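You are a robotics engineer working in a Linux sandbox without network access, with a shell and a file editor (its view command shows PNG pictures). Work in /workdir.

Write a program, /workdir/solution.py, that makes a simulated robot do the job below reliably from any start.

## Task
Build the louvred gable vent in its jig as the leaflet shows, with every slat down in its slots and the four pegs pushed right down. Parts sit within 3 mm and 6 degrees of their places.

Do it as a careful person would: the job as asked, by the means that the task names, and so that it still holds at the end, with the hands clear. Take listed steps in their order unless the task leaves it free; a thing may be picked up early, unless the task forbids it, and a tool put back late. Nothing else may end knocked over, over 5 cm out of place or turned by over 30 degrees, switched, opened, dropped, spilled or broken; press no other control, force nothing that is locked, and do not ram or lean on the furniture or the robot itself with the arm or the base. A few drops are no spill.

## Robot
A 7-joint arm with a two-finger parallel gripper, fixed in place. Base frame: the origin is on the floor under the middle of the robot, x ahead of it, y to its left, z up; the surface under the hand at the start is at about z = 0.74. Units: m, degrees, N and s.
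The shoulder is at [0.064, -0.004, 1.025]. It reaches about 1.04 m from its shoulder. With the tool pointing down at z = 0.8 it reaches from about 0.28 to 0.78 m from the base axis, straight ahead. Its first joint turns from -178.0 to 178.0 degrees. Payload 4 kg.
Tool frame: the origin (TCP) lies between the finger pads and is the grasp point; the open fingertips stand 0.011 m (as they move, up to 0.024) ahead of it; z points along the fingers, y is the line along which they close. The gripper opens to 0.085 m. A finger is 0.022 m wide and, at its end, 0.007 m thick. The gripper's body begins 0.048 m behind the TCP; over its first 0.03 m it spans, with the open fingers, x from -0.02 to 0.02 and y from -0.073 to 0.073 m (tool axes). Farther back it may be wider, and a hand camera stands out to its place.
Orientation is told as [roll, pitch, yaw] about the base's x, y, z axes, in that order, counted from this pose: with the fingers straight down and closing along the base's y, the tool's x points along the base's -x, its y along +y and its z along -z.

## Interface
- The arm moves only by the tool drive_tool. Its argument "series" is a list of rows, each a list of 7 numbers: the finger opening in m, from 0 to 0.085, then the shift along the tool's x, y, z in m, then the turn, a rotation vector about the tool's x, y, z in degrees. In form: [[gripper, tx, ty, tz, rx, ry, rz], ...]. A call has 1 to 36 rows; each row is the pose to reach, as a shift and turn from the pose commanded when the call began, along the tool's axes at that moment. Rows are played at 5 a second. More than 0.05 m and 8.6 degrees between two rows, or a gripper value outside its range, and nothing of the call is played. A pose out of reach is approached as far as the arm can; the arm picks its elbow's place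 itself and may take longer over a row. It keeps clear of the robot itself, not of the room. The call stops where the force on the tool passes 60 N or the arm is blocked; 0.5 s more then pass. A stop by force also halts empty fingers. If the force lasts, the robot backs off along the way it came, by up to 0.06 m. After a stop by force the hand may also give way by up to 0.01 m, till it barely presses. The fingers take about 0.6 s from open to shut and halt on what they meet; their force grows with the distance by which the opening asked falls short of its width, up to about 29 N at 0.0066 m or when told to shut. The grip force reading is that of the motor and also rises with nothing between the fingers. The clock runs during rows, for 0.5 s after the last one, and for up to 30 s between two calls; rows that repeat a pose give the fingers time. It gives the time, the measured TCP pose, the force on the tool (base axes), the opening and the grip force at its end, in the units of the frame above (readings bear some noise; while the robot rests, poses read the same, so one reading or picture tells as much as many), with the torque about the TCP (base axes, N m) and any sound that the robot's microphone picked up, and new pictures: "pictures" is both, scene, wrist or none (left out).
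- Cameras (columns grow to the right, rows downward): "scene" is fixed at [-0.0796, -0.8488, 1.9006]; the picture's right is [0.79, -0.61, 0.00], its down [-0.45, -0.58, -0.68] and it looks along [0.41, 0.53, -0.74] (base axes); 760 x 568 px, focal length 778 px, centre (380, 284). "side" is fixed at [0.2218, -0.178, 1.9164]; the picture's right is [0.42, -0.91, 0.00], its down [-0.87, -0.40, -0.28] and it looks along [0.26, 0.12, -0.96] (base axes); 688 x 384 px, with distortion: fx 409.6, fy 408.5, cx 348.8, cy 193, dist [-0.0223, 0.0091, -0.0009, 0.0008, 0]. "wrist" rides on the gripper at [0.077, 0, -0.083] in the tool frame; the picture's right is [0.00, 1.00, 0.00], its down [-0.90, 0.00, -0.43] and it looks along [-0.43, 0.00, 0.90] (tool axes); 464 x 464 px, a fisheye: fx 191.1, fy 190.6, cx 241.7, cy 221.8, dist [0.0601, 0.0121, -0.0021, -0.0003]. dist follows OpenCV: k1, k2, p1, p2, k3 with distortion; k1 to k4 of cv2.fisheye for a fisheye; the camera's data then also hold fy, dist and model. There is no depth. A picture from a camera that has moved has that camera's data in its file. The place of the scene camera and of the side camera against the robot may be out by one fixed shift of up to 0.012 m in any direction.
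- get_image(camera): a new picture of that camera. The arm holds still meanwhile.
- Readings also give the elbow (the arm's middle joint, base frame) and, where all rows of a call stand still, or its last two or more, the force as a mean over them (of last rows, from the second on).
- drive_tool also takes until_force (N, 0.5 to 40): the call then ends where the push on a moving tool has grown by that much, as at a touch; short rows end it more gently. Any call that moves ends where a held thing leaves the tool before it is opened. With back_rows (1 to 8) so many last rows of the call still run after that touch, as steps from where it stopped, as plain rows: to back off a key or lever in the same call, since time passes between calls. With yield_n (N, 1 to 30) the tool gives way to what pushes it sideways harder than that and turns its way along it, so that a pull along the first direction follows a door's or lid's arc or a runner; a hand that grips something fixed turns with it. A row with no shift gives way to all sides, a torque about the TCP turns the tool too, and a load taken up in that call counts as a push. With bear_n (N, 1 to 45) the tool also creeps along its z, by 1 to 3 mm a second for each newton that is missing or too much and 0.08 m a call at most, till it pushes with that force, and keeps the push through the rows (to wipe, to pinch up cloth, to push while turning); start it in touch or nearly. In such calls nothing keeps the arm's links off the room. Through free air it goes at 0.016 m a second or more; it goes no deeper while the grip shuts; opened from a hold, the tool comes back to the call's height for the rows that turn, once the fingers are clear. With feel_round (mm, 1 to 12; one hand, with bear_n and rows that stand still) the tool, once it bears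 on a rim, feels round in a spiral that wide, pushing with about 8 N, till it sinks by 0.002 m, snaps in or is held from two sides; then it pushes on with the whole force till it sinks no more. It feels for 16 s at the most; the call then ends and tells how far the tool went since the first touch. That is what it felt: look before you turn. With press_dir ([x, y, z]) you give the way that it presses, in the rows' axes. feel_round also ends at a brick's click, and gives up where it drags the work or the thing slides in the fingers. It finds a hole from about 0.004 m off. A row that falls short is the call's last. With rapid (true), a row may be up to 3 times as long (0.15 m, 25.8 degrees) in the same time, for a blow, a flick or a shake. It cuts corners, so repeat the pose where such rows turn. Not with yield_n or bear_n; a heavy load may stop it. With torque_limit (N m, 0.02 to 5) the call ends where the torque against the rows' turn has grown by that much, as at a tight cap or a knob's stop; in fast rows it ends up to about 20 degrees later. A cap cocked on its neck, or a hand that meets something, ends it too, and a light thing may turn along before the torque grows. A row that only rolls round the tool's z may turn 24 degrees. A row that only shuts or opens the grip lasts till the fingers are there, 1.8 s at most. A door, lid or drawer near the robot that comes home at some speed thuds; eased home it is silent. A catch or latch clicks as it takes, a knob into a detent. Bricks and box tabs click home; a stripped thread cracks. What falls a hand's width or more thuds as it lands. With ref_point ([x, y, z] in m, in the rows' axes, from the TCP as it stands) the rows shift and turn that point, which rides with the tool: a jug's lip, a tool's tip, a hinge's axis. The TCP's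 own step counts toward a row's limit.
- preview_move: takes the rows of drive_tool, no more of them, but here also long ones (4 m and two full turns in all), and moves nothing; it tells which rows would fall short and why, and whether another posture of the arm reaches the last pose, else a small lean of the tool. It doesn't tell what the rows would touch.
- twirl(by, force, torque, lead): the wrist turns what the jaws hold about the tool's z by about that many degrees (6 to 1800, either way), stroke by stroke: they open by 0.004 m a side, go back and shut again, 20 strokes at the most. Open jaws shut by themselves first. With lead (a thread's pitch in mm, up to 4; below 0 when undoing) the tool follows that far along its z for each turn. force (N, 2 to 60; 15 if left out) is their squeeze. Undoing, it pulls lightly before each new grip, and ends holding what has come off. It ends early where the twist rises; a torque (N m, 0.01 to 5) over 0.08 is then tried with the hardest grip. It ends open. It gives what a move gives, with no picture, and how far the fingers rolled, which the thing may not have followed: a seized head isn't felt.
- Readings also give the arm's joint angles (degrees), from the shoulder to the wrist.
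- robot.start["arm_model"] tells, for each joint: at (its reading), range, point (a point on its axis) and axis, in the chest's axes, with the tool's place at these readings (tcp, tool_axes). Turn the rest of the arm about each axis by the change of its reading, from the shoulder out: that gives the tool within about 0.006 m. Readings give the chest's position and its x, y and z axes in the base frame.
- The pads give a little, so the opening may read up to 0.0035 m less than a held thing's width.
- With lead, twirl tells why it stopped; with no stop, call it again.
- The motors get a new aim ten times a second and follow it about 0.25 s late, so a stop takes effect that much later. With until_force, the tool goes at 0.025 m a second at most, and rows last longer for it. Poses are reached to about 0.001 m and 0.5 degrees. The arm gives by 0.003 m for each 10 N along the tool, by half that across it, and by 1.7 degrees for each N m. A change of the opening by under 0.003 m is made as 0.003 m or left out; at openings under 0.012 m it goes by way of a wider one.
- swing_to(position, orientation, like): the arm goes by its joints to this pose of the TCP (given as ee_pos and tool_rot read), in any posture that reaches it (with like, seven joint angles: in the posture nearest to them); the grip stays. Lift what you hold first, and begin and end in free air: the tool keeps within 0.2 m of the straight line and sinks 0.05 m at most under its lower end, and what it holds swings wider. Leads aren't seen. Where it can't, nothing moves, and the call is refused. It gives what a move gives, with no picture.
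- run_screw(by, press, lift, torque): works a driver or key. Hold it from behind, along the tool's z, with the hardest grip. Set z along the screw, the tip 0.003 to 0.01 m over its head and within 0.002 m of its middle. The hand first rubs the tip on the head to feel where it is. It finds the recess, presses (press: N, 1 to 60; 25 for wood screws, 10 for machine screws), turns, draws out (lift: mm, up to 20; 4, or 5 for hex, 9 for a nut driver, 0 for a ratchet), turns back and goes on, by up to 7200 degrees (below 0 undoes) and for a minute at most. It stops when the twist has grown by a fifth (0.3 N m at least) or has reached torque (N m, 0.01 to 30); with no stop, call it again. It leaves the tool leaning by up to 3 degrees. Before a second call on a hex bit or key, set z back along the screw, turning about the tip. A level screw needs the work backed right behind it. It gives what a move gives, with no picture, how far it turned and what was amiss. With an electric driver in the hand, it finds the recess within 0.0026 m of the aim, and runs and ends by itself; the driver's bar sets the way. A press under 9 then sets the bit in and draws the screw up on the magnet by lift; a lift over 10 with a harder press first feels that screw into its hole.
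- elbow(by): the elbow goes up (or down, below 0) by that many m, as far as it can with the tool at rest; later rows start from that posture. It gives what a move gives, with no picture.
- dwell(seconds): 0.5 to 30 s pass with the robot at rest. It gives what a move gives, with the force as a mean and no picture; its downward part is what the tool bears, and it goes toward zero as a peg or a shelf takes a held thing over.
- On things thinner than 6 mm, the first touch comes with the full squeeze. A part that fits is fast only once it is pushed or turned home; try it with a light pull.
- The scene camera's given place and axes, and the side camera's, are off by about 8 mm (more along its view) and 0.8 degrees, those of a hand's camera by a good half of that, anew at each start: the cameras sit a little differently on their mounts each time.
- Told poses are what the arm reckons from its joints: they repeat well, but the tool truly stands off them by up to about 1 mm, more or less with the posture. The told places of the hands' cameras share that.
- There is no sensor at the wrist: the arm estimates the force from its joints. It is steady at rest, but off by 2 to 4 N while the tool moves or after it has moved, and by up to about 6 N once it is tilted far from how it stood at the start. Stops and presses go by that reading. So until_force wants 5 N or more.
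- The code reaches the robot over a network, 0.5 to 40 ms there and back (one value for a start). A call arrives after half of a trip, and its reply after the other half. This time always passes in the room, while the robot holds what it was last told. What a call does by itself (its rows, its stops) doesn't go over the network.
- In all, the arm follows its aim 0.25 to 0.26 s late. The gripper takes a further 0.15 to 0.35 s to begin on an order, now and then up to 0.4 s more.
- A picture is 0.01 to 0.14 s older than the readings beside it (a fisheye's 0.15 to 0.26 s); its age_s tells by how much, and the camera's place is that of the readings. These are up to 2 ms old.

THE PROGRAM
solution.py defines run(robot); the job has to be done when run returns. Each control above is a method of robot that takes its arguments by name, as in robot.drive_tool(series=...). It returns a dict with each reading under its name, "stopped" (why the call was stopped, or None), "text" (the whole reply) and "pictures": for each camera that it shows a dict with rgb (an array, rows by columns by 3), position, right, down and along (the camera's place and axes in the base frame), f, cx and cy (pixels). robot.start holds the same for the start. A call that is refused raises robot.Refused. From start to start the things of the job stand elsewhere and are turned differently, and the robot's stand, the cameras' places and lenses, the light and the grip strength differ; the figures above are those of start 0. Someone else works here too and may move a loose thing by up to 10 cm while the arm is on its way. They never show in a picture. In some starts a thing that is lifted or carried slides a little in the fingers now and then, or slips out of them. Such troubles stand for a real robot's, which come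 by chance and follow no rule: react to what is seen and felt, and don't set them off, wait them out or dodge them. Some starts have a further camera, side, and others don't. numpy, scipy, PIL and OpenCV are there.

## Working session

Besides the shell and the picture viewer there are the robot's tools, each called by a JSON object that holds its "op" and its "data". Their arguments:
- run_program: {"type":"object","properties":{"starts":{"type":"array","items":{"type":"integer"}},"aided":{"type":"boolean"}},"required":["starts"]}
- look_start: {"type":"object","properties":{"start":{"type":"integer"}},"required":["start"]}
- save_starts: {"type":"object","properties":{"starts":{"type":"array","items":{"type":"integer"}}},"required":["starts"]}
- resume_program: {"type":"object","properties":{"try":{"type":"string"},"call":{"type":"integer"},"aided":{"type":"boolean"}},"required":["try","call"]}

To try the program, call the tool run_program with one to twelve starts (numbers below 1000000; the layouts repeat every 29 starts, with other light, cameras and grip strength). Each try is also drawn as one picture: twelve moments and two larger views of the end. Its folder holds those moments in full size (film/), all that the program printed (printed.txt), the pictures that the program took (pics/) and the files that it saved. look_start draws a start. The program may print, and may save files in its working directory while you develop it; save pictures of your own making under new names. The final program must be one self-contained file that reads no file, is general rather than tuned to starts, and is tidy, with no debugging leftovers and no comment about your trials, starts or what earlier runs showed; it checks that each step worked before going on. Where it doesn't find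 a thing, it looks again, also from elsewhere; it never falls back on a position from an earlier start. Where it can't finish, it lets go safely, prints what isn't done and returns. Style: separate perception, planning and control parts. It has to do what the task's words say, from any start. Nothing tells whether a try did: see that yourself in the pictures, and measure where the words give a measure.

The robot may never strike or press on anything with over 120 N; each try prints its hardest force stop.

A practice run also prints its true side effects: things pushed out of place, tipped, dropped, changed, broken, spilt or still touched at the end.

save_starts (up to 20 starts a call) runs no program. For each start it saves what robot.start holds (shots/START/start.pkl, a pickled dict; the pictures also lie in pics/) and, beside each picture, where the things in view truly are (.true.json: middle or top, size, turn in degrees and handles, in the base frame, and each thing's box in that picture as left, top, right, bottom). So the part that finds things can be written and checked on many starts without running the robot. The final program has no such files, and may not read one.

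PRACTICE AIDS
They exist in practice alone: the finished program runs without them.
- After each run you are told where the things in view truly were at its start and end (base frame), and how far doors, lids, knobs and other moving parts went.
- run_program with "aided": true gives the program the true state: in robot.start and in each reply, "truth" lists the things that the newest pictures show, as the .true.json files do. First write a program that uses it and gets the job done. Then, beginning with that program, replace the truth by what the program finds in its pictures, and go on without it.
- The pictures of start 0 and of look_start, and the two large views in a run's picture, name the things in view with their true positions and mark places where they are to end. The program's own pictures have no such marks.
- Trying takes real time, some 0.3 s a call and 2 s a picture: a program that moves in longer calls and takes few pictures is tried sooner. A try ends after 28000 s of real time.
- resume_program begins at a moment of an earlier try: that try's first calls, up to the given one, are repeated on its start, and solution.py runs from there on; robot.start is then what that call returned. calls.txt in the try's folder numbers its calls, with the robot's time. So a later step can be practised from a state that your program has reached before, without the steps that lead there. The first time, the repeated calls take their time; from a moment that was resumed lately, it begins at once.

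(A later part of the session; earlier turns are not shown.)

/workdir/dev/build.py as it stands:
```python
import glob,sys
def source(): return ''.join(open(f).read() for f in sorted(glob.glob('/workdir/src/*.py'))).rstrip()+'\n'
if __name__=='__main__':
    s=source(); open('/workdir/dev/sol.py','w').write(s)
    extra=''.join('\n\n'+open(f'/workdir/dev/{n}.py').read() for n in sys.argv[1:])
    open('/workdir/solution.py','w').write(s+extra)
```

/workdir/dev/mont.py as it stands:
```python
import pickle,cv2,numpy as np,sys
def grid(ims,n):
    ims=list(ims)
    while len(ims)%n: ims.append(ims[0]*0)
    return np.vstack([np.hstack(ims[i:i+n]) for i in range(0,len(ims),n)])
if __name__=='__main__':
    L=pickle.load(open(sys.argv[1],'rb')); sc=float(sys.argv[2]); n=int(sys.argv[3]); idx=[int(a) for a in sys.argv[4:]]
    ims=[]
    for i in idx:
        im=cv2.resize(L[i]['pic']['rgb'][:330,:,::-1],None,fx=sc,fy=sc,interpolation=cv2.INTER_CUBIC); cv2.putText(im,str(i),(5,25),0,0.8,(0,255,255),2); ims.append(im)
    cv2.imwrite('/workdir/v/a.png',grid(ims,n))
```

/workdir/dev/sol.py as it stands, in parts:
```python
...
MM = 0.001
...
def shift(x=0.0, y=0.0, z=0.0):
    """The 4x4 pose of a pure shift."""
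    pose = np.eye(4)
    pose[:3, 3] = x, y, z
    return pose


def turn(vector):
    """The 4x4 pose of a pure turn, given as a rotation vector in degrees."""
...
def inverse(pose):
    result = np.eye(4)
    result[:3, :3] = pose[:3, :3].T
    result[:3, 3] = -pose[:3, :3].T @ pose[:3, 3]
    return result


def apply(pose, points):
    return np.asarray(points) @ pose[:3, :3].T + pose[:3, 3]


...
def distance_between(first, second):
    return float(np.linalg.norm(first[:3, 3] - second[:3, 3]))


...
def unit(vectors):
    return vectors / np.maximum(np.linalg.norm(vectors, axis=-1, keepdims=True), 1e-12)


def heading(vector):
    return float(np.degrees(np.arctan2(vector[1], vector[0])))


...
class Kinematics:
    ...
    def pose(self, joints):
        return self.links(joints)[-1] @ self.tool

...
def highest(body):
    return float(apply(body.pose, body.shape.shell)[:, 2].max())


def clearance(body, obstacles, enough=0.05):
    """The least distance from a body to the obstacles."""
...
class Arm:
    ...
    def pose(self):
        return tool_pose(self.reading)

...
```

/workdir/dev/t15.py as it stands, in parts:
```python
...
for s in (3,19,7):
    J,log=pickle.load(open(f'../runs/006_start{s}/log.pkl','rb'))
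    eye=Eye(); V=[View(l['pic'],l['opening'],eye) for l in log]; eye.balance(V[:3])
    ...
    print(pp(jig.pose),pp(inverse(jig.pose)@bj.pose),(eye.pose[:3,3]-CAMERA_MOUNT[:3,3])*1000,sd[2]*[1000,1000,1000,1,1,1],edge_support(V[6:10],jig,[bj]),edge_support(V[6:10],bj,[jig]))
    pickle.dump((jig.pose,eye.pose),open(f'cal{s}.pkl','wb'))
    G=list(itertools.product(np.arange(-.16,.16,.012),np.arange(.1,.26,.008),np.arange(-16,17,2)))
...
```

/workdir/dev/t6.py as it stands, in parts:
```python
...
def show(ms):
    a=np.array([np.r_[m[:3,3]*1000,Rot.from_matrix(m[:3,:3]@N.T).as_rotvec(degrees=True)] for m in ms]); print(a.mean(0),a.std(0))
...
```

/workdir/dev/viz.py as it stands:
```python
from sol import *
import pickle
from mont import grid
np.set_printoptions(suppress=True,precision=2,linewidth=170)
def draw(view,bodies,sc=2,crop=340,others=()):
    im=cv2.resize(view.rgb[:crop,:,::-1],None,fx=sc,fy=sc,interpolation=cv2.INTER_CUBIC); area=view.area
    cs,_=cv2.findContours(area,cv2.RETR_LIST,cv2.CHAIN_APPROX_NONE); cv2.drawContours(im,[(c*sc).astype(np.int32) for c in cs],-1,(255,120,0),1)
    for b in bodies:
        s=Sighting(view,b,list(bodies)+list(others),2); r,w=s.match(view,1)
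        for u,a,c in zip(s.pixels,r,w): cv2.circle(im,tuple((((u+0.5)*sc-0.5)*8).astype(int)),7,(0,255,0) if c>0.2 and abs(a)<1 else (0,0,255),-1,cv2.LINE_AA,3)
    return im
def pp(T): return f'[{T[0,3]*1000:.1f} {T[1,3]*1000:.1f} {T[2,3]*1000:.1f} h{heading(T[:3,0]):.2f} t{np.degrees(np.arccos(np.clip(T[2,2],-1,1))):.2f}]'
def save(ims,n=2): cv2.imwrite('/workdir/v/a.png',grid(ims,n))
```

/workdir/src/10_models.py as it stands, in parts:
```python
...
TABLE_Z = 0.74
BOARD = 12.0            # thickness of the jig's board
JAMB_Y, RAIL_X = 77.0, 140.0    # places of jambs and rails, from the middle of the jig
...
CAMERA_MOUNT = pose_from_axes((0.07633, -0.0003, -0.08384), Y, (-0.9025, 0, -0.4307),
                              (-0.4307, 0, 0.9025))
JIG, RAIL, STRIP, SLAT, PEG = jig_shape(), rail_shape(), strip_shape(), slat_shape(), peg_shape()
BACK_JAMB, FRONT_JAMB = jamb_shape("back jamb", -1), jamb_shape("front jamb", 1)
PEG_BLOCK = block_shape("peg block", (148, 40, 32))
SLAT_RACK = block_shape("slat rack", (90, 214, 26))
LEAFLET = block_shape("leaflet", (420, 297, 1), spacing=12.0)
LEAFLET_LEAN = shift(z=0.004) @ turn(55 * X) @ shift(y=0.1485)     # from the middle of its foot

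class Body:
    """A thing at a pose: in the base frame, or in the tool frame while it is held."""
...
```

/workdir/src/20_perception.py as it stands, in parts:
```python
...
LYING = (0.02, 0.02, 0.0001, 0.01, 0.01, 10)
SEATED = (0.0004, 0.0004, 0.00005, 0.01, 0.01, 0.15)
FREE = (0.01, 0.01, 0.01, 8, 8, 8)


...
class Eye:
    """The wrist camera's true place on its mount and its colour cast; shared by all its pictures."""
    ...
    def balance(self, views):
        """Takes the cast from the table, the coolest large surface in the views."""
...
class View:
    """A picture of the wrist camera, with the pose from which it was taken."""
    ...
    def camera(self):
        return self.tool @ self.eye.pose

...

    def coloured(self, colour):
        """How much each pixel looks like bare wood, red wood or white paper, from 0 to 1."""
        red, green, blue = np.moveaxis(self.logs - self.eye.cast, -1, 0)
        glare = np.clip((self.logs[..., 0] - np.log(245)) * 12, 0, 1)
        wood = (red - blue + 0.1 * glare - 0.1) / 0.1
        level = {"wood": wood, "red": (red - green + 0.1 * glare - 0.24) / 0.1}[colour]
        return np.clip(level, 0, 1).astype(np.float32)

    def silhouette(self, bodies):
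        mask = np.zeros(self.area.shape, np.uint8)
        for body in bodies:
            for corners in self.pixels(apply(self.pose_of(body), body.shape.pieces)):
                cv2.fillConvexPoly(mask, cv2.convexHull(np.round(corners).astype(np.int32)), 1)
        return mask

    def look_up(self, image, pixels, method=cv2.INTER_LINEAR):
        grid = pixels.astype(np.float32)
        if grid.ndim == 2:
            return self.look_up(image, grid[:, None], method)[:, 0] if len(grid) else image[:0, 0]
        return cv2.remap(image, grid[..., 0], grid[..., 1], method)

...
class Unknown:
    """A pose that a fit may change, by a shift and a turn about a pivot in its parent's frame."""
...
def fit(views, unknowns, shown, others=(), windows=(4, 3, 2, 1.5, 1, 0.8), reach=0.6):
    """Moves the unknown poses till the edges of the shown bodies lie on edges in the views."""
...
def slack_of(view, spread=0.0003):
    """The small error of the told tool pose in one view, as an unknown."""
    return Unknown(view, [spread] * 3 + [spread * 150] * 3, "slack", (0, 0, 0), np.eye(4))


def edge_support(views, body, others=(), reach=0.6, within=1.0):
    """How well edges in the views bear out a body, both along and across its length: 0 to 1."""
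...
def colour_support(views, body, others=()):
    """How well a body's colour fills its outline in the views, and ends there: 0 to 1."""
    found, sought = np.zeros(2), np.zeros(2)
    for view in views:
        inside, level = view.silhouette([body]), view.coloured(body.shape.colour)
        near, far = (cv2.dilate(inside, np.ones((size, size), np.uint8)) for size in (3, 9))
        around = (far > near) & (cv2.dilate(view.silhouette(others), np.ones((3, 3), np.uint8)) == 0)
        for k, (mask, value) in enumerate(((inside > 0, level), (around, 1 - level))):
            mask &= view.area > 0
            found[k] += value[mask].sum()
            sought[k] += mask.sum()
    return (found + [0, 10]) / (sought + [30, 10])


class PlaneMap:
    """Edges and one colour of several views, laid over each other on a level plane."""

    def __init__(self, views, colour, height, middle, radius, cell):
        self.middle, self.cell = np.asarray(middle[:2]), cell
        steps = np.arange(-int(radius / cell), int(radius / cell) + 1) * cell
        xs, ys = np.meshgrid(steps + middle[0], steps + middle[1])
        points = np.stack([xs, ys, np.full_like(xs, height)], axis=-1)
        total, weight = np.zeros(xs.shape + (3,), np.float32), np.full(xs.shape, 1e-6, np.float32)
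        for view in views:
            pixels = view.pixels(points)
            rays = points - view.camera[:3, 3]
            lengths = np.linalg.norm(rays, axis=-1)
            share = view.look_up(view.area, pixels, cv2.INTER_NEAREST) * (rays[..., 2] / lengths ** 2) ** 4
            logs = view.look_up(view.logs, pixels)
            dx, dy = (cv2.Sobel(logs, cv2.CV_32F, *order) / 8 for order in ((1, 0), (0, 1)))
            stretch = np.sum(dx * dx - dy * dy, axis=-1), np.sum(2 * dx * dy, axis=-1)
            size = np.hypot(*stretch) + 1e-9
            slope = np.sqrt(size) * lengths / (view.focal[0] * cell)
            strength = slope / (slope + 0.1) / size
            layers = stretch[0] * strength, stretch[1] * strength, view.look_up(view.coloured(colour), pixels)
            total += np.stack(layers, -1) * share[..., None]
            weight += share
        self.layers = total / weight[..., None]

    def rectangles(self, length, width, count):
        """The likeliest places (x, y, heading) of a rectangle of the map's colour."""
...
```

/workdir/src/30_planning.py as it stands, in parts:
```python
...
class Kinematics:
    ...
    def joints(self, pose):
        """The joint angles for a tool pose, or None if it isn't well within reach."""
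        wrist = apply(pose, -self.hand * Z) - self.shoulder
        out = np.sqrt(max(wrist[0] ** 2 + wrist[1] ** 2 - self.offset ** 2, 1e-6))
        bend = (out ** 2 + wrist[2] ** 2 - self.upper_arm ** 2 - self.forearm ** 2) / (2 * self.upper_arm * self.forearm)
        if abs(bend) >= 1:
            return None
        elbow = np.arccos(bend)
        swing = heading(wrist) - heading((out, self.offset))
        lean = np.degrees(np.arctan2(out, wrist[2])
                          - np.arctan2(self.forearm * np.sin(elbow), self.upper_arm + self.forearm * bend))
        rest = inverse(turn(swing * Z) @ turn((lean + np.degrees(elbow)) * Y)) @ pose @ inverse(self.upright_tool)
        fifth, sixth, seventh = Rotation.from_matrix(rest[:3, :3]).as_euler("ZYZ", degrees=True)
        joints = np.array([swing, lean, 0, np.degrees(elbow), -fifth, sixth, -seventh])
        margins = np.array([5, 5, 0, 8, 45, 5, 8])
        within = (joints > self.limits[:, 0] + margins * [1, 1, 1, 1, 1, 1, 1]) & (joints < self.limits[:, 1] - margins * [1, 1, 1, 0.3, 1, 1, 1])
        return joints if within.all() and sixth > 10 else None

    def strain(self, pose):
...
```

View /workdir/v/a.png

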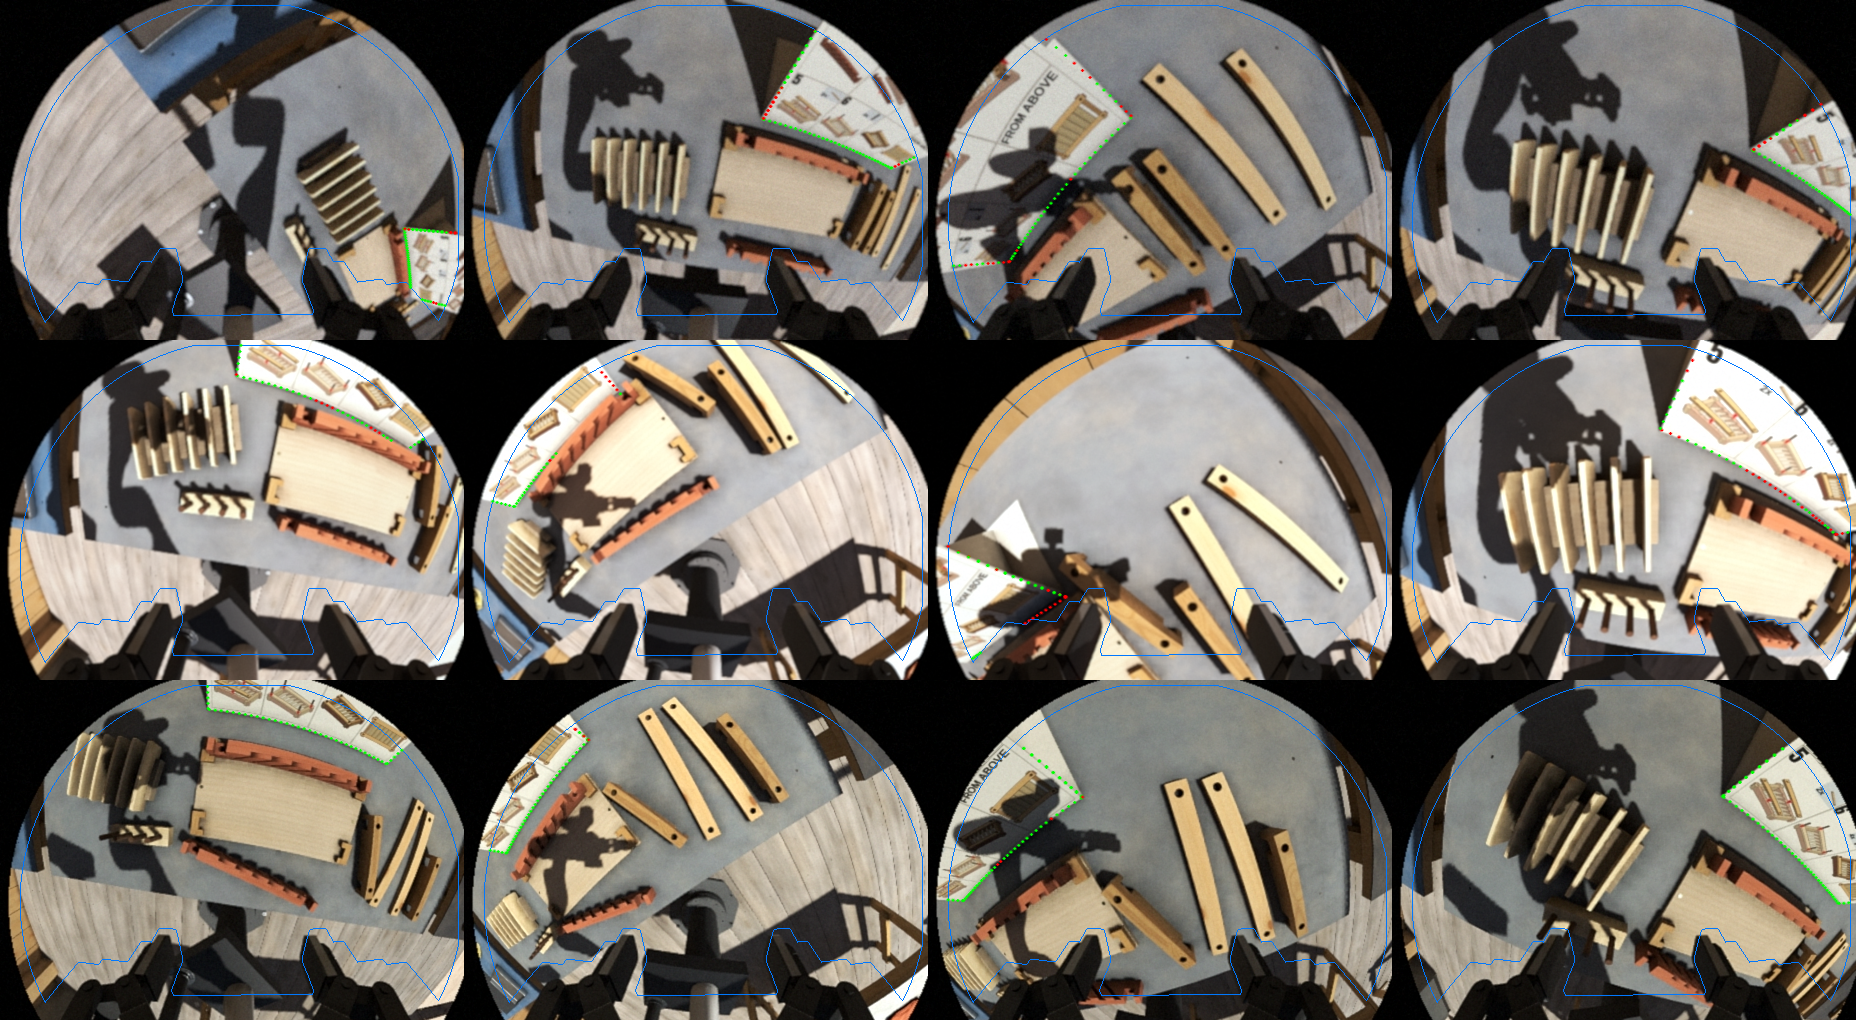

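```bash
cd /workdir; python3 - <<'E'
p='src/20_perception.py'; s=open(p).read()
old=s[s.index('    def coloured(self'):s.index('    def silhouette(')]
s=s.replace(old,'''    @functools.cached_property
    def colours(self):
        """How much each pixel looks like wood of any kind, and like red wood, from 0 to 1."""
        red, green, blue = np.moveaxis(self.logs - self.eye.cast, -1, 0)
        glare = 0.1 * np.clip((self.logs[..., 0] - np.log(245)) * 12, 0, 1)
        levels = {"wood": red - blue + glare - 0.1, "red": red - green + glare - 0.24}
        return {name: np.clip(level / 0.1, 0, 1).astype(np.float32) for name, level in levels.items()}

''')
s=s.replace("view.coloured(body.shape.colour)","view.colours[body.shape.colour]").replace("view.coloured(colour)","view.colours[colour]")
s=s.replace('''class PlaneMap:''','''def overlap(views, bodies, colour):
    """Pixels of a colour within the outline of some bodies, less those of other colours."""
    total = 0.0
    for view in views:
        levels = view.colours[colour][(view.silhouette(bodies) & view.area) > 0]
        total += 2 * levels.sum() - len(levels)
    return total


def climb(score, steps, halvings=3):
    """The numbers, starting from zeros, at which a score is highest; by steps that shrink."""
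    steps = np.diag(np.asarray(steps, float))
    place = np.zeros(len(steps))
    best = score(place)
    for _ in range(halvings + 1):
        for _ in range(6):
            before = best
            for step in np.vstack([steps, -steps]):
                value = score(place + step)
                if value > best:
                    best, place = value, place + step
            if best == before:
                break
        steps /= 2
    score(place)
    return place


class PlaneMap:''')
open(p,'w').write(s)
E
cd dev; python3 build.py; cat > t16.py <<'E'
from viz import *
import sys,time
BACK_SEAT=shift(0,JAMB_Y*MM,37*MM)
rng=np.random.default_rng(0)
for s in (3,19,7):
    J,log=pickle.load(open(f'../runs/006_start{s}/log.pkl','rb'))
    eye=Eye(); V=[View(l['pic'],l['opening'],eye) for l in log]; eye.balance(V[:3])
    H=[V[k] for k in (6,8,9)]
    Jt,Et=pickle.load(open(f'cal{s}.pkl','rb'))
    for k in range(6):
        J0=J@shift(*rng.normal(0,.015,2))@turn(rng.normal(0,3)*Z); E0=shift(*rng.normal(0,.003,2),rng.normal(0,.008))@CAMERA_MOUNT
        jig=Body(JIG,J0); bj=Body(BACK_JAMB,jig.pose@BACK_SEAT)
        def score(p):
            jig.pose=J0@shift(*p[:2])@turn(p[2]*Z); bj.pose=jig.pose@BACK_SEAT; eye.pose=shift(*p[3:])@E0
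            return overlap(H,[jig,bj],'wood')+overlap(H,[bj],'red')
        t=time.time(); climb(score,(.008,.008,2,.008,.008,.008)); t=time.time()-t
        a=pp(inverse(Jt)@jig.pose),(eye.pose[:3,3]-Et[:3,3])*1000
        fit(H,[Unknown(jig,LYING),Unknown(bj,LYING),Unknown(eye,(.01,.01,.01,.7,.7,.7),expected=CAMERA_MOUNT)],[jig,bj],windows=(5,4,3,2,1.5,1))
        print(s,*a,'%.2f %.2f %.1fs'%(edge_support(H,jig,[bj]),edge_support(H,bj,[jig]),t),(eye.pose[:3,3]-Et[:3,3])*1000)
E
python3 t16.py
```

```text
3 [-0.2 0.3 0.0 h-0.24 t0.01] [2.66 1.67 1.41] 0.92 0.81 0.2s [-0.33  0.97  0.01]
3 [0.0 0.2 0.0 h-0.02 t0.01] [2.54 1.41 1.85] 0.93 0.80 0.3s [-0.33  0.95  0.01]
3 [0.4 0.7 0.0 h-0.40 t0.01] [2.14 1.65 1.99] 0.92 0.81 0.3s [-0.34  0.97  0.01]
3 [1.1 -0.0 0.0 h-0.30 t0.01] [2.44 1.29 3.33] 0.92 0.80 0.2s [-0.34  0.96  0.01]
3 [0.5 0.2 0.0 h-0.39 t0.01] [2.58 1.91 2.28] 0.92 0.81 0.2s [-0.34  0.96  0.01]
3 [-0.1 0.0 0.0 h-0.39 t0.01] [1.96 1.92 2.36] 0.93 0.81 0.3s [-0.34  0.96  0.01]
19 [-0.4 0.5 0.1 h0.10 t0.00] [-1.16 -2.31  0.73] 0.96 0.86 0.2s [0.01 0.55 0.03]
19 [-0.1 0.6 0.1 h0.04 t0.00] [-1.58 -2.16  1.3 ] 0.96 0.86 0.3s [0.01 0.55 0.03]
19 [-0.1 0.3 0.1 h0.07 t0.00] [-1.26 -2.55  0.87] 0.96 0.86 0.3s [0.   0.55 0.03]
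19 [0.3 0.5 0.1 h0.04 t0.00] [-1.55 -2.09  1.33] 0.96 0.86 0.3s [0.01 0.55 0.03]
19 [0.4 0.2 0.1 h-0.04 t0.00] [-1.13 -1.55  1.55] 0.96 0.86 0.2s [0.01 0.55 0.03]
19 [0.9 0.1 0.1 h0.15 t0.00] [-1.25 -2.38  2.09] 0.96 0.86 0.2s [0.01 0.54 0.03]
7 [0.3 0.5 0.1 h0.25 t0.00] [-1.72 -0.27 -0.02] 0.96 0.85 0.3s [ 0.11 -0.21 -0.08]
7 [0.3 0.1 0.1 h-0.15 t0.00] [-0.66  0.58  0.77] 0.96 0.84 0.3s [ 0.11 -0.21 -0.08]
7 [0.4 0.1 0.1 h0.27 t0.00] [-0.88 -0.55  1.01] 0.96 0.85 0.2s [ 0.1  -0.21 -0.08]
7 [-0.6 -0.4 0.1 h-0.27 t0.00] [-0.97  0.46  1.75] 0.96 0.85 0.3s [ 0.1  -0.22 -0.08]
7 [0.2 -0.5 0.1 h0.01 t0.00] [-0.97  0.22  1.41] 0.96 0.85 0.3s [ 0.11 -0.22 -0.08]
7 [0.1 0.1 0.1 h-0.10 t0.00] [-1.6   0.57  0.46] 0.96 0.85 0.3s [ 0.11 -0.22 -0.08]
```

```bash
cd /workdir/dev; cat > t17.py <<'E'
from viz import *
import sys,time
BACK_SEAT=shift(0,JAMB_Y*MM,37*MM)
def standing(shape,x=0,y=0,z=0): return Body(shape,shift(x*MM,y*MM,z*MM-shape.low[2]))
def placed(group,frame): return [Body(b.shape,frame@b.pose) for b in group]
def find(views,group,middle,radius,others,count=6,turns=(0,)):
    main=group[0]; size=np.ptp(apply(main.pose,main.shape.corners),axis=0); 
    plan=PlaneMap(views,main.shape.colour,TABLE_Z+highest(main),middle,radius,0.004)
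    out=[]
    for x,y,a in plan.rectangles(max(size[:2]),min(size[:2]),count*3):
        F0=shift(x,y,TABLE_Z)@turn((a+90*(size[1]>size[0]))*Z)
        if clearance(placed(group,F0)[0],others,0.01)<-0.008: continue
        count-=1
        if count<0: break
        near=sorted(views,key=lambda v:np.linalg.norm(v.camera[:3,3]-F0[:3,3]))
        near=[v for v in near if (v.silhouette(placed(group,F0))&v.area).sum()>100][:3]
        if not near: continue
        for t in turns:
            F=F0@turn(t*Z)
            fr=lambda p:F@shift(*p[:2])@turn(p[2]*Z)
            p=climb(lambda p:overlap(near,placed(group,fr(p)),main.shape.colour),(.008,.004,2),2)
            B=placed(group,fr(p))
            fit(near,[Unknown(b,LYING if b is B[0] else (.003,.003,.0005,.5,.5,2)) for b in B],B,others,windows=(3,2,1.5,1))
            e=np.mean([edge_support(near,b,[*B,*others]) for b in B]); c=colour_support(near,B[0],[*B[1:],*others])
            out.append((e*c[0]*(0.5+0.5*c[1]),e,c,B,p))
    return sorted(out,key=lambda o:-o[0])
G={'rail':[standing(RAIL)],'strip':[standing(STRIP)],'jamb':[standing(FRONT_JAMB)],
 'peg':[standing(PEG_BLOCK)]+[standing(PEG,x,0,8) for x in (-54,-18,18,54)],
 'rack':[standing(SLAT_RACK)]+[standing(SLAT,0,y,8) for y in range(-90,91,36)]}
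for s in (3,19,7):
    J,log=pickle.load(open(f'../runs/006_start{s}/log.pkl','rb'))
    eye=Eye(); V=[View(l['pic'],l['opening'],eye) for l in log]; eye.balance(V[:3])
    J,eye.pose=pickle.load(open(f'cal{s}.pkl','rb'))
    known=[Body(JIG,J),Body(BACK_JAMB,J@BACK_SEAT)]
    T={(t['name'],tuple(t['centre'])):t for l in log for t in l['truth']}.values()
    for n,g in G.items():
        t=time.time(); R=find(V,g,J[:3,3],0.75,known,5,(0,180) if n=='jamb' else (0,45,90,135) if n=='rack' else (0,)); 
        print(s,n,'%.1fs'%(time.time()-t))
        for sc,e,c,B,p in R[:4]:
            b=B[-1]; t=min(T,key=lambda t:np.linalg.norm(b.centre-t['centre']))
            print('    %.2f %.2f'%(sc,e),c,t['name'],(b.centre-t['centre'])*1000,'%.1f'%((heading(b.pose[:3,0])-t['yaw']+45)%90-45),(p*[1000,1000,1]).round())
E
python3 t17.py
```

```text
3 rail 1.2s
    0.83 0.93 [0.99 0.81] notched rail [-0.35 -0.46  0.03] -0.0 [ 0. -1.  2.]
    0.80 0.97 [0.99 0.67] notched rail [-0.62  0.09 -0.03] 0.4 [0. 2. 0.]
    0.26 0.43 [0.87 0.4 ] notched rail [ -3.19 -19.74   0.  ] -18.7 [ 0. -4. -4.]
    0.22 0.33 [0.99 0.37] cover strip [ 141.91 -167.65   18.01] -5.0 [  0. -28.   0.]
3 strip 1.2s
    0.94 0.97 [1.   0.96] cover strip [-0.22 -0.59  0.32] 0.2 [2. 0. 0.]
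    0.92 0.94 [0.99 0.97] cover strip [-0.67 -0.3   0.35] -0.5 [-2.  0.  0.]
    0.40 0.42 [1.   0.91] back jamb [-20.93 -25.74 -29.49] -12.0 [ 0.  4. -2.]
    0.35 0.44 [0.98 0.62] front jamb [ -1.16   5.99 -17.61] -0.8 [12.  0. -2.]
3 jamb 1.8s
    0.78 0.85 [0.93 0.95] front jamb [0.1  0.02 0.3 ] -0.5 [0. 1. 1.]
    0.77 0.85 [0.93 0.95] front jamb [0.1  0.01 0.3 ] -0.5 [-38.   0.   2.]
    0.77 0.85 [0.93 0.95] front jamb [0.1  0.02 0.3 ] -0.5 [-84.  -2.   2.]
    0.63 0.69 [0.93 0.95] front jamb [ 0.1  -0.04  0.21] -0.5 [2. 0. 2.]
3 peg 1.6s
    0.67 0.75 [0.98 0.83] tall peg [ 3.27 -0.77  0.64] -1.1 [ 0. -4. -1.]
    0.24 0.41 [0.91 0.31] louvre slat [58.15 -7.79 14.42] 3.0 [ 4. -4.  5.]
    0.23 0.40 [0.9  0.28] louvre slat [58.02 -9.89 14.61] -1.0 [-6.  1.  1.]
    0.22 0.36 [0.93 0.29] louvre slat [-41.2    2.01  14.4 ] -39.6 [ 12.  -8. -19.]
3 rack 6.3s
    0.67 0.81 [0.99 0.68] louvre slat [-0.04 -0.85  0.17] -0.3 [-12. -12.   2.]
    0.67 0.81 [0.99 0.68] louvre slat [ 0.72 -1.03 -0.04] -0.4 [ -6. -28. -18.]
    0.31 0.43 [0.94 0.53] louvre slat [21.69 -4.88 -0.1 ] 8.1 [-22. -42.   1.]
    0.31 0.40 [0.8  0.94] notched rail [-89.91  27.15  11.04] 3.1 [0. 4. 2.]
19 rail 1.1s
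    0.76 0.92 [0.99 0.68] notched rail [-0.38  0.23 -0.07] 0.3 [2. 3. 4.]
    0.73 0.89 [0.99 0.67] notched rail [-0.6   0.48 -0.07] 0.7 [-26.   0.   0.]
    0.59 0.74 [0.99 0.62] notched rail [-1.45  0.36  0.05] 0.7 [0. 6. 1.]
    0.15 0.28 [0.7  0.49] louvre slat [ 20.57  17.55 -11.11] 2.4 [ 4.  4. -1.]
19 strip 1.3s
    0.88 0.94 [0.96 0.96] cover strip [-0.08  0.29  0.37] -0.4 [4. 1. 1.]
    0.83 0.92 [0.99 0.85] cover strip [-0.43 -0.06  0.56] -0.0 [-2.  2.  0.]
    0.83 0.92 [0.99 0.85] cover strip [-0.43 -0.06  0.56] -0.0 [ -4. -34.  14.]
    0.21 0.28 [0.96 0.54] front jamb [ -0.23   4.94 -17.56] -0.2 [16.  0. -2.]
19 jamb 1.7s
    0.83 0.89 [0.95 0.96] front jamb [0.03 0.23 0.17] -0.1 [ 0. -1. -0.]
    0.83 0.88 [0.95 0.96] front jamb [0.02 0.23 0.17] -0.1 [40. -1.  2.]
    0.80 0.85 [0.95 0.95] front jamb [-0.    0.35  0.12] -0.1 [-36.  -2.  -3.]
    0.71 0.76 [0.95 0.96] front jamb [0.03 0.21 0.08] -0.1 [-40.   1.   2.]
19 peg 1.4s
    0.42 0.56 [0.84 0.8 ] tall peg [2.66 2.38 0.59] -0.4 [ 0. -4.  0.]
    0.19 0.34 [0.85 0.29] louvre slat [25.48 61.04 14.25] -7.3 [12.  0.  3.]
    0.14 0.18 [0.94 0.59] cover strip [237.58  -3.97  43.42] -22.6 [20. -4.  1.]
    0.10 0.18 [0.8  0.31] cover strip [ 5.03 17.95 43.53] -10.6 [ 44.   8. -11.]
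19 rack 6.5s
    0.58 0.80 [0.89 0.65] louvre slat [-0.1  -0.22  0.12] 0.4 [-6.  2.  0.]
    0.58 0.80 [0.89 0.64] louvre slat [-0.08 -0.1   0.16] 0.4 [18.  6. 14.]
    0.23 0.36 [0.81 0.54] louvre slat [27.39 -4.72  0.14] 4.0 [ 24. -16.  -1.]
    0.21 0.31 [0.87 0.53] louvre slat [10.96 26.74  0.03] 9.7 [  8.  -5. -21.]
7 rail 1.3s
    0.88 0.94 [0.99 0.89] notched rail [-0.05 -0.69 -0.  ] -0.2 [2. 1. 2.]
    0.83 0.93 [0.99 0.81] notched rail [-0.39  0.06 -0.09] -0.0 [ -8. -16.   8.]
    0.83 0.93 [0.99 0.8 ] notched rail [-0.28 -0.32 -0.16] 0.4 [ 0. -2.  0.]
    0.18 0.33 [0.74 0.45] louvre slat [ 19.94   3.35 -11.03] -8.0 [ 0. -6. -5.]
7 strip 1.3s
    0.94 0.97 [1.   0.94] cover strip [-0.41 -0.66  0.49] 0.2 [0. 0. 0.]
    0.85 0.95 [1.  0.8] cover strip [0.2  0.02 0.37] 0.2 [2. 1. 0.]
    0.50 0.55 [1.   0.84] back jamb [ 14.5  -17.11 -29.51] -5.2 [ 4. 13. -4.]
    0.30 0.39 [0.95 0.64] front jamb [ -7.93   6.16 -17.54] 0.4 [36.  0. -0.]
7 jamb 1.7s
    0.83 0.88 [0.95 0.99] front jamb [-0.14 -0.25  0.27] 0.4 [34. -3.  0.]
    0.83 0.88 [0.95 0.99] front jamb [-0.18 -0.25  0.29] 0.4 [-34.  -2.   0.]
    0.83 0.88 [0.95 0.99] front jamb [-0.18 -0.25  0.29] 0.4 [-4. -2.  0.]
    0.72 0.77 [0.95 0.99] front jamb [-0.12 -0.25  0.23] 0.4 [4. 2. 0.]
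7 peg 1.8s
    0.74 0.79 [0.97 0.93] tall peg [ 0.13 -0.15  0.44] -0.9 [ 2. -2. -0.]
    0.24 0.39 [0.92 0.34] louvre slat [35.85 46.03 14.62] -5.0 [-6. 34. -2.]
    0.22 0.37 [0.92 0.32] louvre slat [49.17 30.26 14.41] 7.2 [ 2. -8.  4.]
    0.21 0.36 [0.88 0.32] louvre slat [44.23 40.22 14.54] -11.5 [-2. 36. -8.]
7 rack 6.4s
    0.72 0.84 [0.98 0.75] louvre slat [ 0.91 -0.89 -0.05] 0.2 [34. 14. -0.]
    0.71 0.83 [0.98 0.75] louvre slat [ 0.91 -1.01 -0.07] 0.3 [-20. -16. -18.]
    0.71 0.83 [0.98 0.75] louvre slat [ 0.95 -0.91 -0.08] 0.3 [-18.   5. -13.]
    0.32 0.40 [0.97 0.66] louvre slat [-6.13 -8.01 -0.01] -4.6 [ -4. -22.  21.]
```

```bash
cd /workdir; python3 - <<'E'
p='src/10_models.py'; s=open(p).read()
s=s.replace("LEAFLET_LEAN = shift(z=0.004) @ turn(55 * X) @ shift(y=0.1485)     # from the middle of its foot",
"LEAFLET_LEAN = shift(z=0.004) @ turn(58 * X) @ shift(y=0.1485)     # from the middle of its foot\nBACK_SEAT = shift(0, JAMB_Y * MM, (BOARD + 25) * MM)")
s=s.rstrip()+'''


def standing(shape, x=0.0, y=0.0, z=0.0):
    """A body upright on a level surface, at a place given in millimetres."""
    return Body(shape, shift(x * MM, y * MM, z * MM - shape.low[2]))


def placed(group, frame):
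    return [Body(body.shape, frame @ body.pose) for body in group]


# The kit as it is laid out: groups of bodies, each with the one that rests on the table first.
JIG_GROUP = [Body(JIG, np.eye(4)), Body(BACK_JAMB, BACK_SEAT)]
RACK_GROUP = [standing(SLAT_RACK)] + [standing(SLAT, 0, y, 8) for y in range(-90, 91, 36)]
BLOCK_GROUP = [standing(PEG_BLOCK)] + [standing(PEG, x, 0, 8) for x in range(-54, 55, 36)]


'''
open(p,'w').write(s)

p='src/20_perception.py'; s=open(p).read()
s=s.replace('''    return (found + [0, 10]) / (sought + [30, 10])
''','''    fill, rim = (found + [0, 10]) / (sought + [30, 10])
    return float(fill * (1 + rim) / 2)
''')
open(p,'w').write(s)

open('src/25_finding.py','w').write('''def on_table(x, y, angle):
    return shift(x, y, TABLE_Z) @ turn(angle * Z)


def views_of(views, bodies, count):
    """The nearest views in which some bodies show."""
    nearest = sorted(views, key=lambda view: distance_between(view.camera, bodies[0].pose))
    showing = (view for view in nearest if (view.silhouette(bodies) & view.area).sum() > 100)
    return list(itertools.islice(showing, count))


def credit(views, bodies, others):
    """How well the views bear out a group of bodies, by edges and by colour: 0 to 1."""
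    edges = np.mean([edge_support(views, body, [*bodies, *others]) for body in bodies])
    return float(edges * colour_support(views, bodies[0], [*bodies[1:], *others]))


def find_group(views, group, middle, radius, others, tries=6):
    """The likeliest place of a group of bodies on the table, as (credit, bodies)."""
    main, best = group[0], (0.0, [])
    size = np.ptp(apply(main.pose, main.shape.corners), axis=0)[:2]
    plan = PlaneMap(views, main.shape.colour, TABLE_Z + highest(main), middle, radius, 0.004)
    frames = [on_table(x, y, angle + 90 * (size[1] > size[0]))
              for x, y, angle in plan.rectangles(size.max(), size.min(), 5 * tries)]
    frames = [frame for frame in frames if clearance(placed(group, frame)[0], others, 0.01) > -0.008]
    turns = {FRONT_JAMB: (0, 180), SLAT_RACK: (0, 45, 90, 135)}.get(main.shape, (0,))
    for frame in frames[:tries]:
        near = views_of(views, placed(group, frame), 3)
        for angle in turns if near else ():
            def moved(step, start=frame @ turn(angle * Z)):
                return placed(group, start @ shift(*step[:2]) @ turn(step[2] * Z))

            bodies = moved(climb(lambda step: overlap(near, moved(step), main.shape.colour), (0.008, 0.004, 2), 2))
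            unknowns = [Unknown(bodies[0], LYING)] + [Unknown(body, RACKED) for body in bodies[1:]]
            fit(near, unknowns, bodies, others, (3, 2, 1.5, 1))
            if clearance(bodies[0], others, 0.01) > -0.002:
                best = max(best, (credit(near, bodies, others), bodies), key=lambda found: found[0])
    return best


def align_jig(views, frame, eye=None):
    """The jig and its jamb, moved from a rough frame onto their colours; with them the eye."""
    def score(step):
        bodies[:] = placed(JIG_GROUP, frame @ shift(*step[:2]) @ turn(step[2] * Z))
        if eye:
            eye.pose = shift(*step[3:]) @ CAMERA_MOUNT
        return overlap(views, bodies, "wood") + overlap(views, bodies[1:], "red")

    bodies = []
    climb(score, (0.008, 0.008, 2) + (0.008,) * (3 if eye else 0))
    return bodies


def find_jig(views, middle, radius):
    """The rough frame of the jig, from the red jamb that stands on its board; or None."""
    best, found = 0.75, None
    for x, y, angle in PlaneMap(views, "red", TABLE_Z + 0.055, middle, radius, 0.004).rectangles(0.328, 0.024, 6):
        for frame in (on_table(x, y, angle + flip) @ shift(y=-JAMB_Y * MM) for flip in (0, 180)):
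            near = views_of(views, placed(JIG_GROUP, frame), 2)
            jig, jamb = align_jig(near, frame)
            score = np.sqrt(colour_support(near, jig, [jamb]) * colour_support(near, jamb))
            if score > best:
                best, found = score, jig.pose
    return found


def calibrate(views, frame, eye):
    """Fits the jig, its jamb and the camera's place on the hand to views from several sides."""
    bodies = align_jig(views[:3], frame, eye)
    unknowns = [Unknown(body, LYING) for body in bodies] + [Unknown(eye, MOUNTED, expected=CAMERA_MOUNT)]
    fit(views[:3], unknowns, bodies, windows=(5, 4, 3, 2, 1.5))
    fit(views, unknowns, bodies, windows=(3, 2, 1.5))
    fit(views, unknowns + [slack_of(view) for view in views], bodies, windows=(1.5, 1, 1, 0.8, 0.8))
    return bodies


def find_leaflet(views, jig):
    """The leaflet that leans behind the jig, from its outline."""
    grid = itertools.product(np.arange(-0.2, 0.2, 0.012), np.arange(0.1, 0.28, 0.008), range(-18, 19, 2))
    poses = np.array([jig.pose @ shift(x, y) @ turn(angle * Z) @ LEAFLET_LEAN for x, y, angle in grid])
    rows = LEAFLET.samples[(LEAFLET.samples[:, 2] > 0) & (LEAFLET.samples[:, 5] == 0)][::3]
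    sides = np.equal.outer(rows[:, 12], np.unique(rows[:, 12]))
    points, ahead = (np.einsum("nij,kj->nki", poses[:, :3, :3], local) + poses[:, None, :3, 3]
                     for local in (rows[:, :3], rows[:, :3] + MM * rows[:, 3:6]))
    found, sought = 0, 2
    for view in views:
        grey = cv2.GaussianBlur(view.logs.mean(axis=2), (0, 0), 1.5)
        slopes = np.dstack([cv2.Sobel(grey, cv2.CV_32F, *order) / 8 for order in ((1, 0), (0, 1))])
        pixels = view.pixels(points)
        normals = unit(view.pixels(ahead) - pixels)[..., ::-1] * [-1, 1]
        across = np.abs(np.sum(view.look_up(slopes, pixels) * normals, axis=-1))
        inside = view.look_up(view.area, pixels, cv2.INTER_NEAREST).astype(float)
        found, sought = found + (inside * across / (across + 0.02)) @ sides, sought + inside @ sides
    return Body(LEAFLET, poses[np.argmax(np.prod(found / sought + 0.1, axis=1))])


''')
p='src/20_perception.py'; s=open(p).read()
s=s.replace('''FREE = (0.01, 0.01, 0.01, 8, 8, 8)
''','''RACKED = (0.003, 0.003, 0.0005, 0.5, 0.5, 2)
MOUNTED = (0.01, 0.01, 0.01, 0.7, 0.7, 0.7)
PINCHED = (0.0015, 0.0002, 0.001, 0.3, 0.7, 0.15)
SLIDDEN = (0.005, 0.0002, 0.005, 0.3, 5, 0.15)
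''')
open(p,'w').write(s)

p='src/30_planning.py'; s=open(p).read()
s=s.replace('''        margins = np.array([5, 5, 0, 8, 45, 5, 8])
        within = (joints > self.limits[:, 0] + margins * [1, 1, 1, 1, 1, 1, 1]) & (joints < self.limits[:, 1] - margins * [1, 1, 1, 0.3, 1, 1, 1])
        return joints if within.all() and sixth > 10 else None
''','''        room = np.minimum(joints - self.limits[:, 0], self.limits[:, 1] - joints)
        return joints if (room > (5, 5, 0, 3, 45, 5, 8)).all() and joints[3] > 15 and sixth > 10 else None
''')
open(p,'w').write(s)
E
python3 - <<'E'
import pickle
st=pickle.load(open('/workdir/shots/0/start.pkl','rb')); print(st['arm_model']['range'], st.keys())
E
```

```text
[[-175.0, 175.0], [-126.0, 126.0], [-175.0, 175.0], [2.0, 145.0], [-175.0, 175.0], [-117.0, 117.0], [-175.0, 175.0]] dict_keys(['stopped', 'text', 'clock', 'ee_pos', 'tool_rot', 'force', 'ft_torque', 'opening', 'grip_force', 'joint angles', 'elbow', 'chest position', 'chest axes', 'pictures', 'arm_model'])
```

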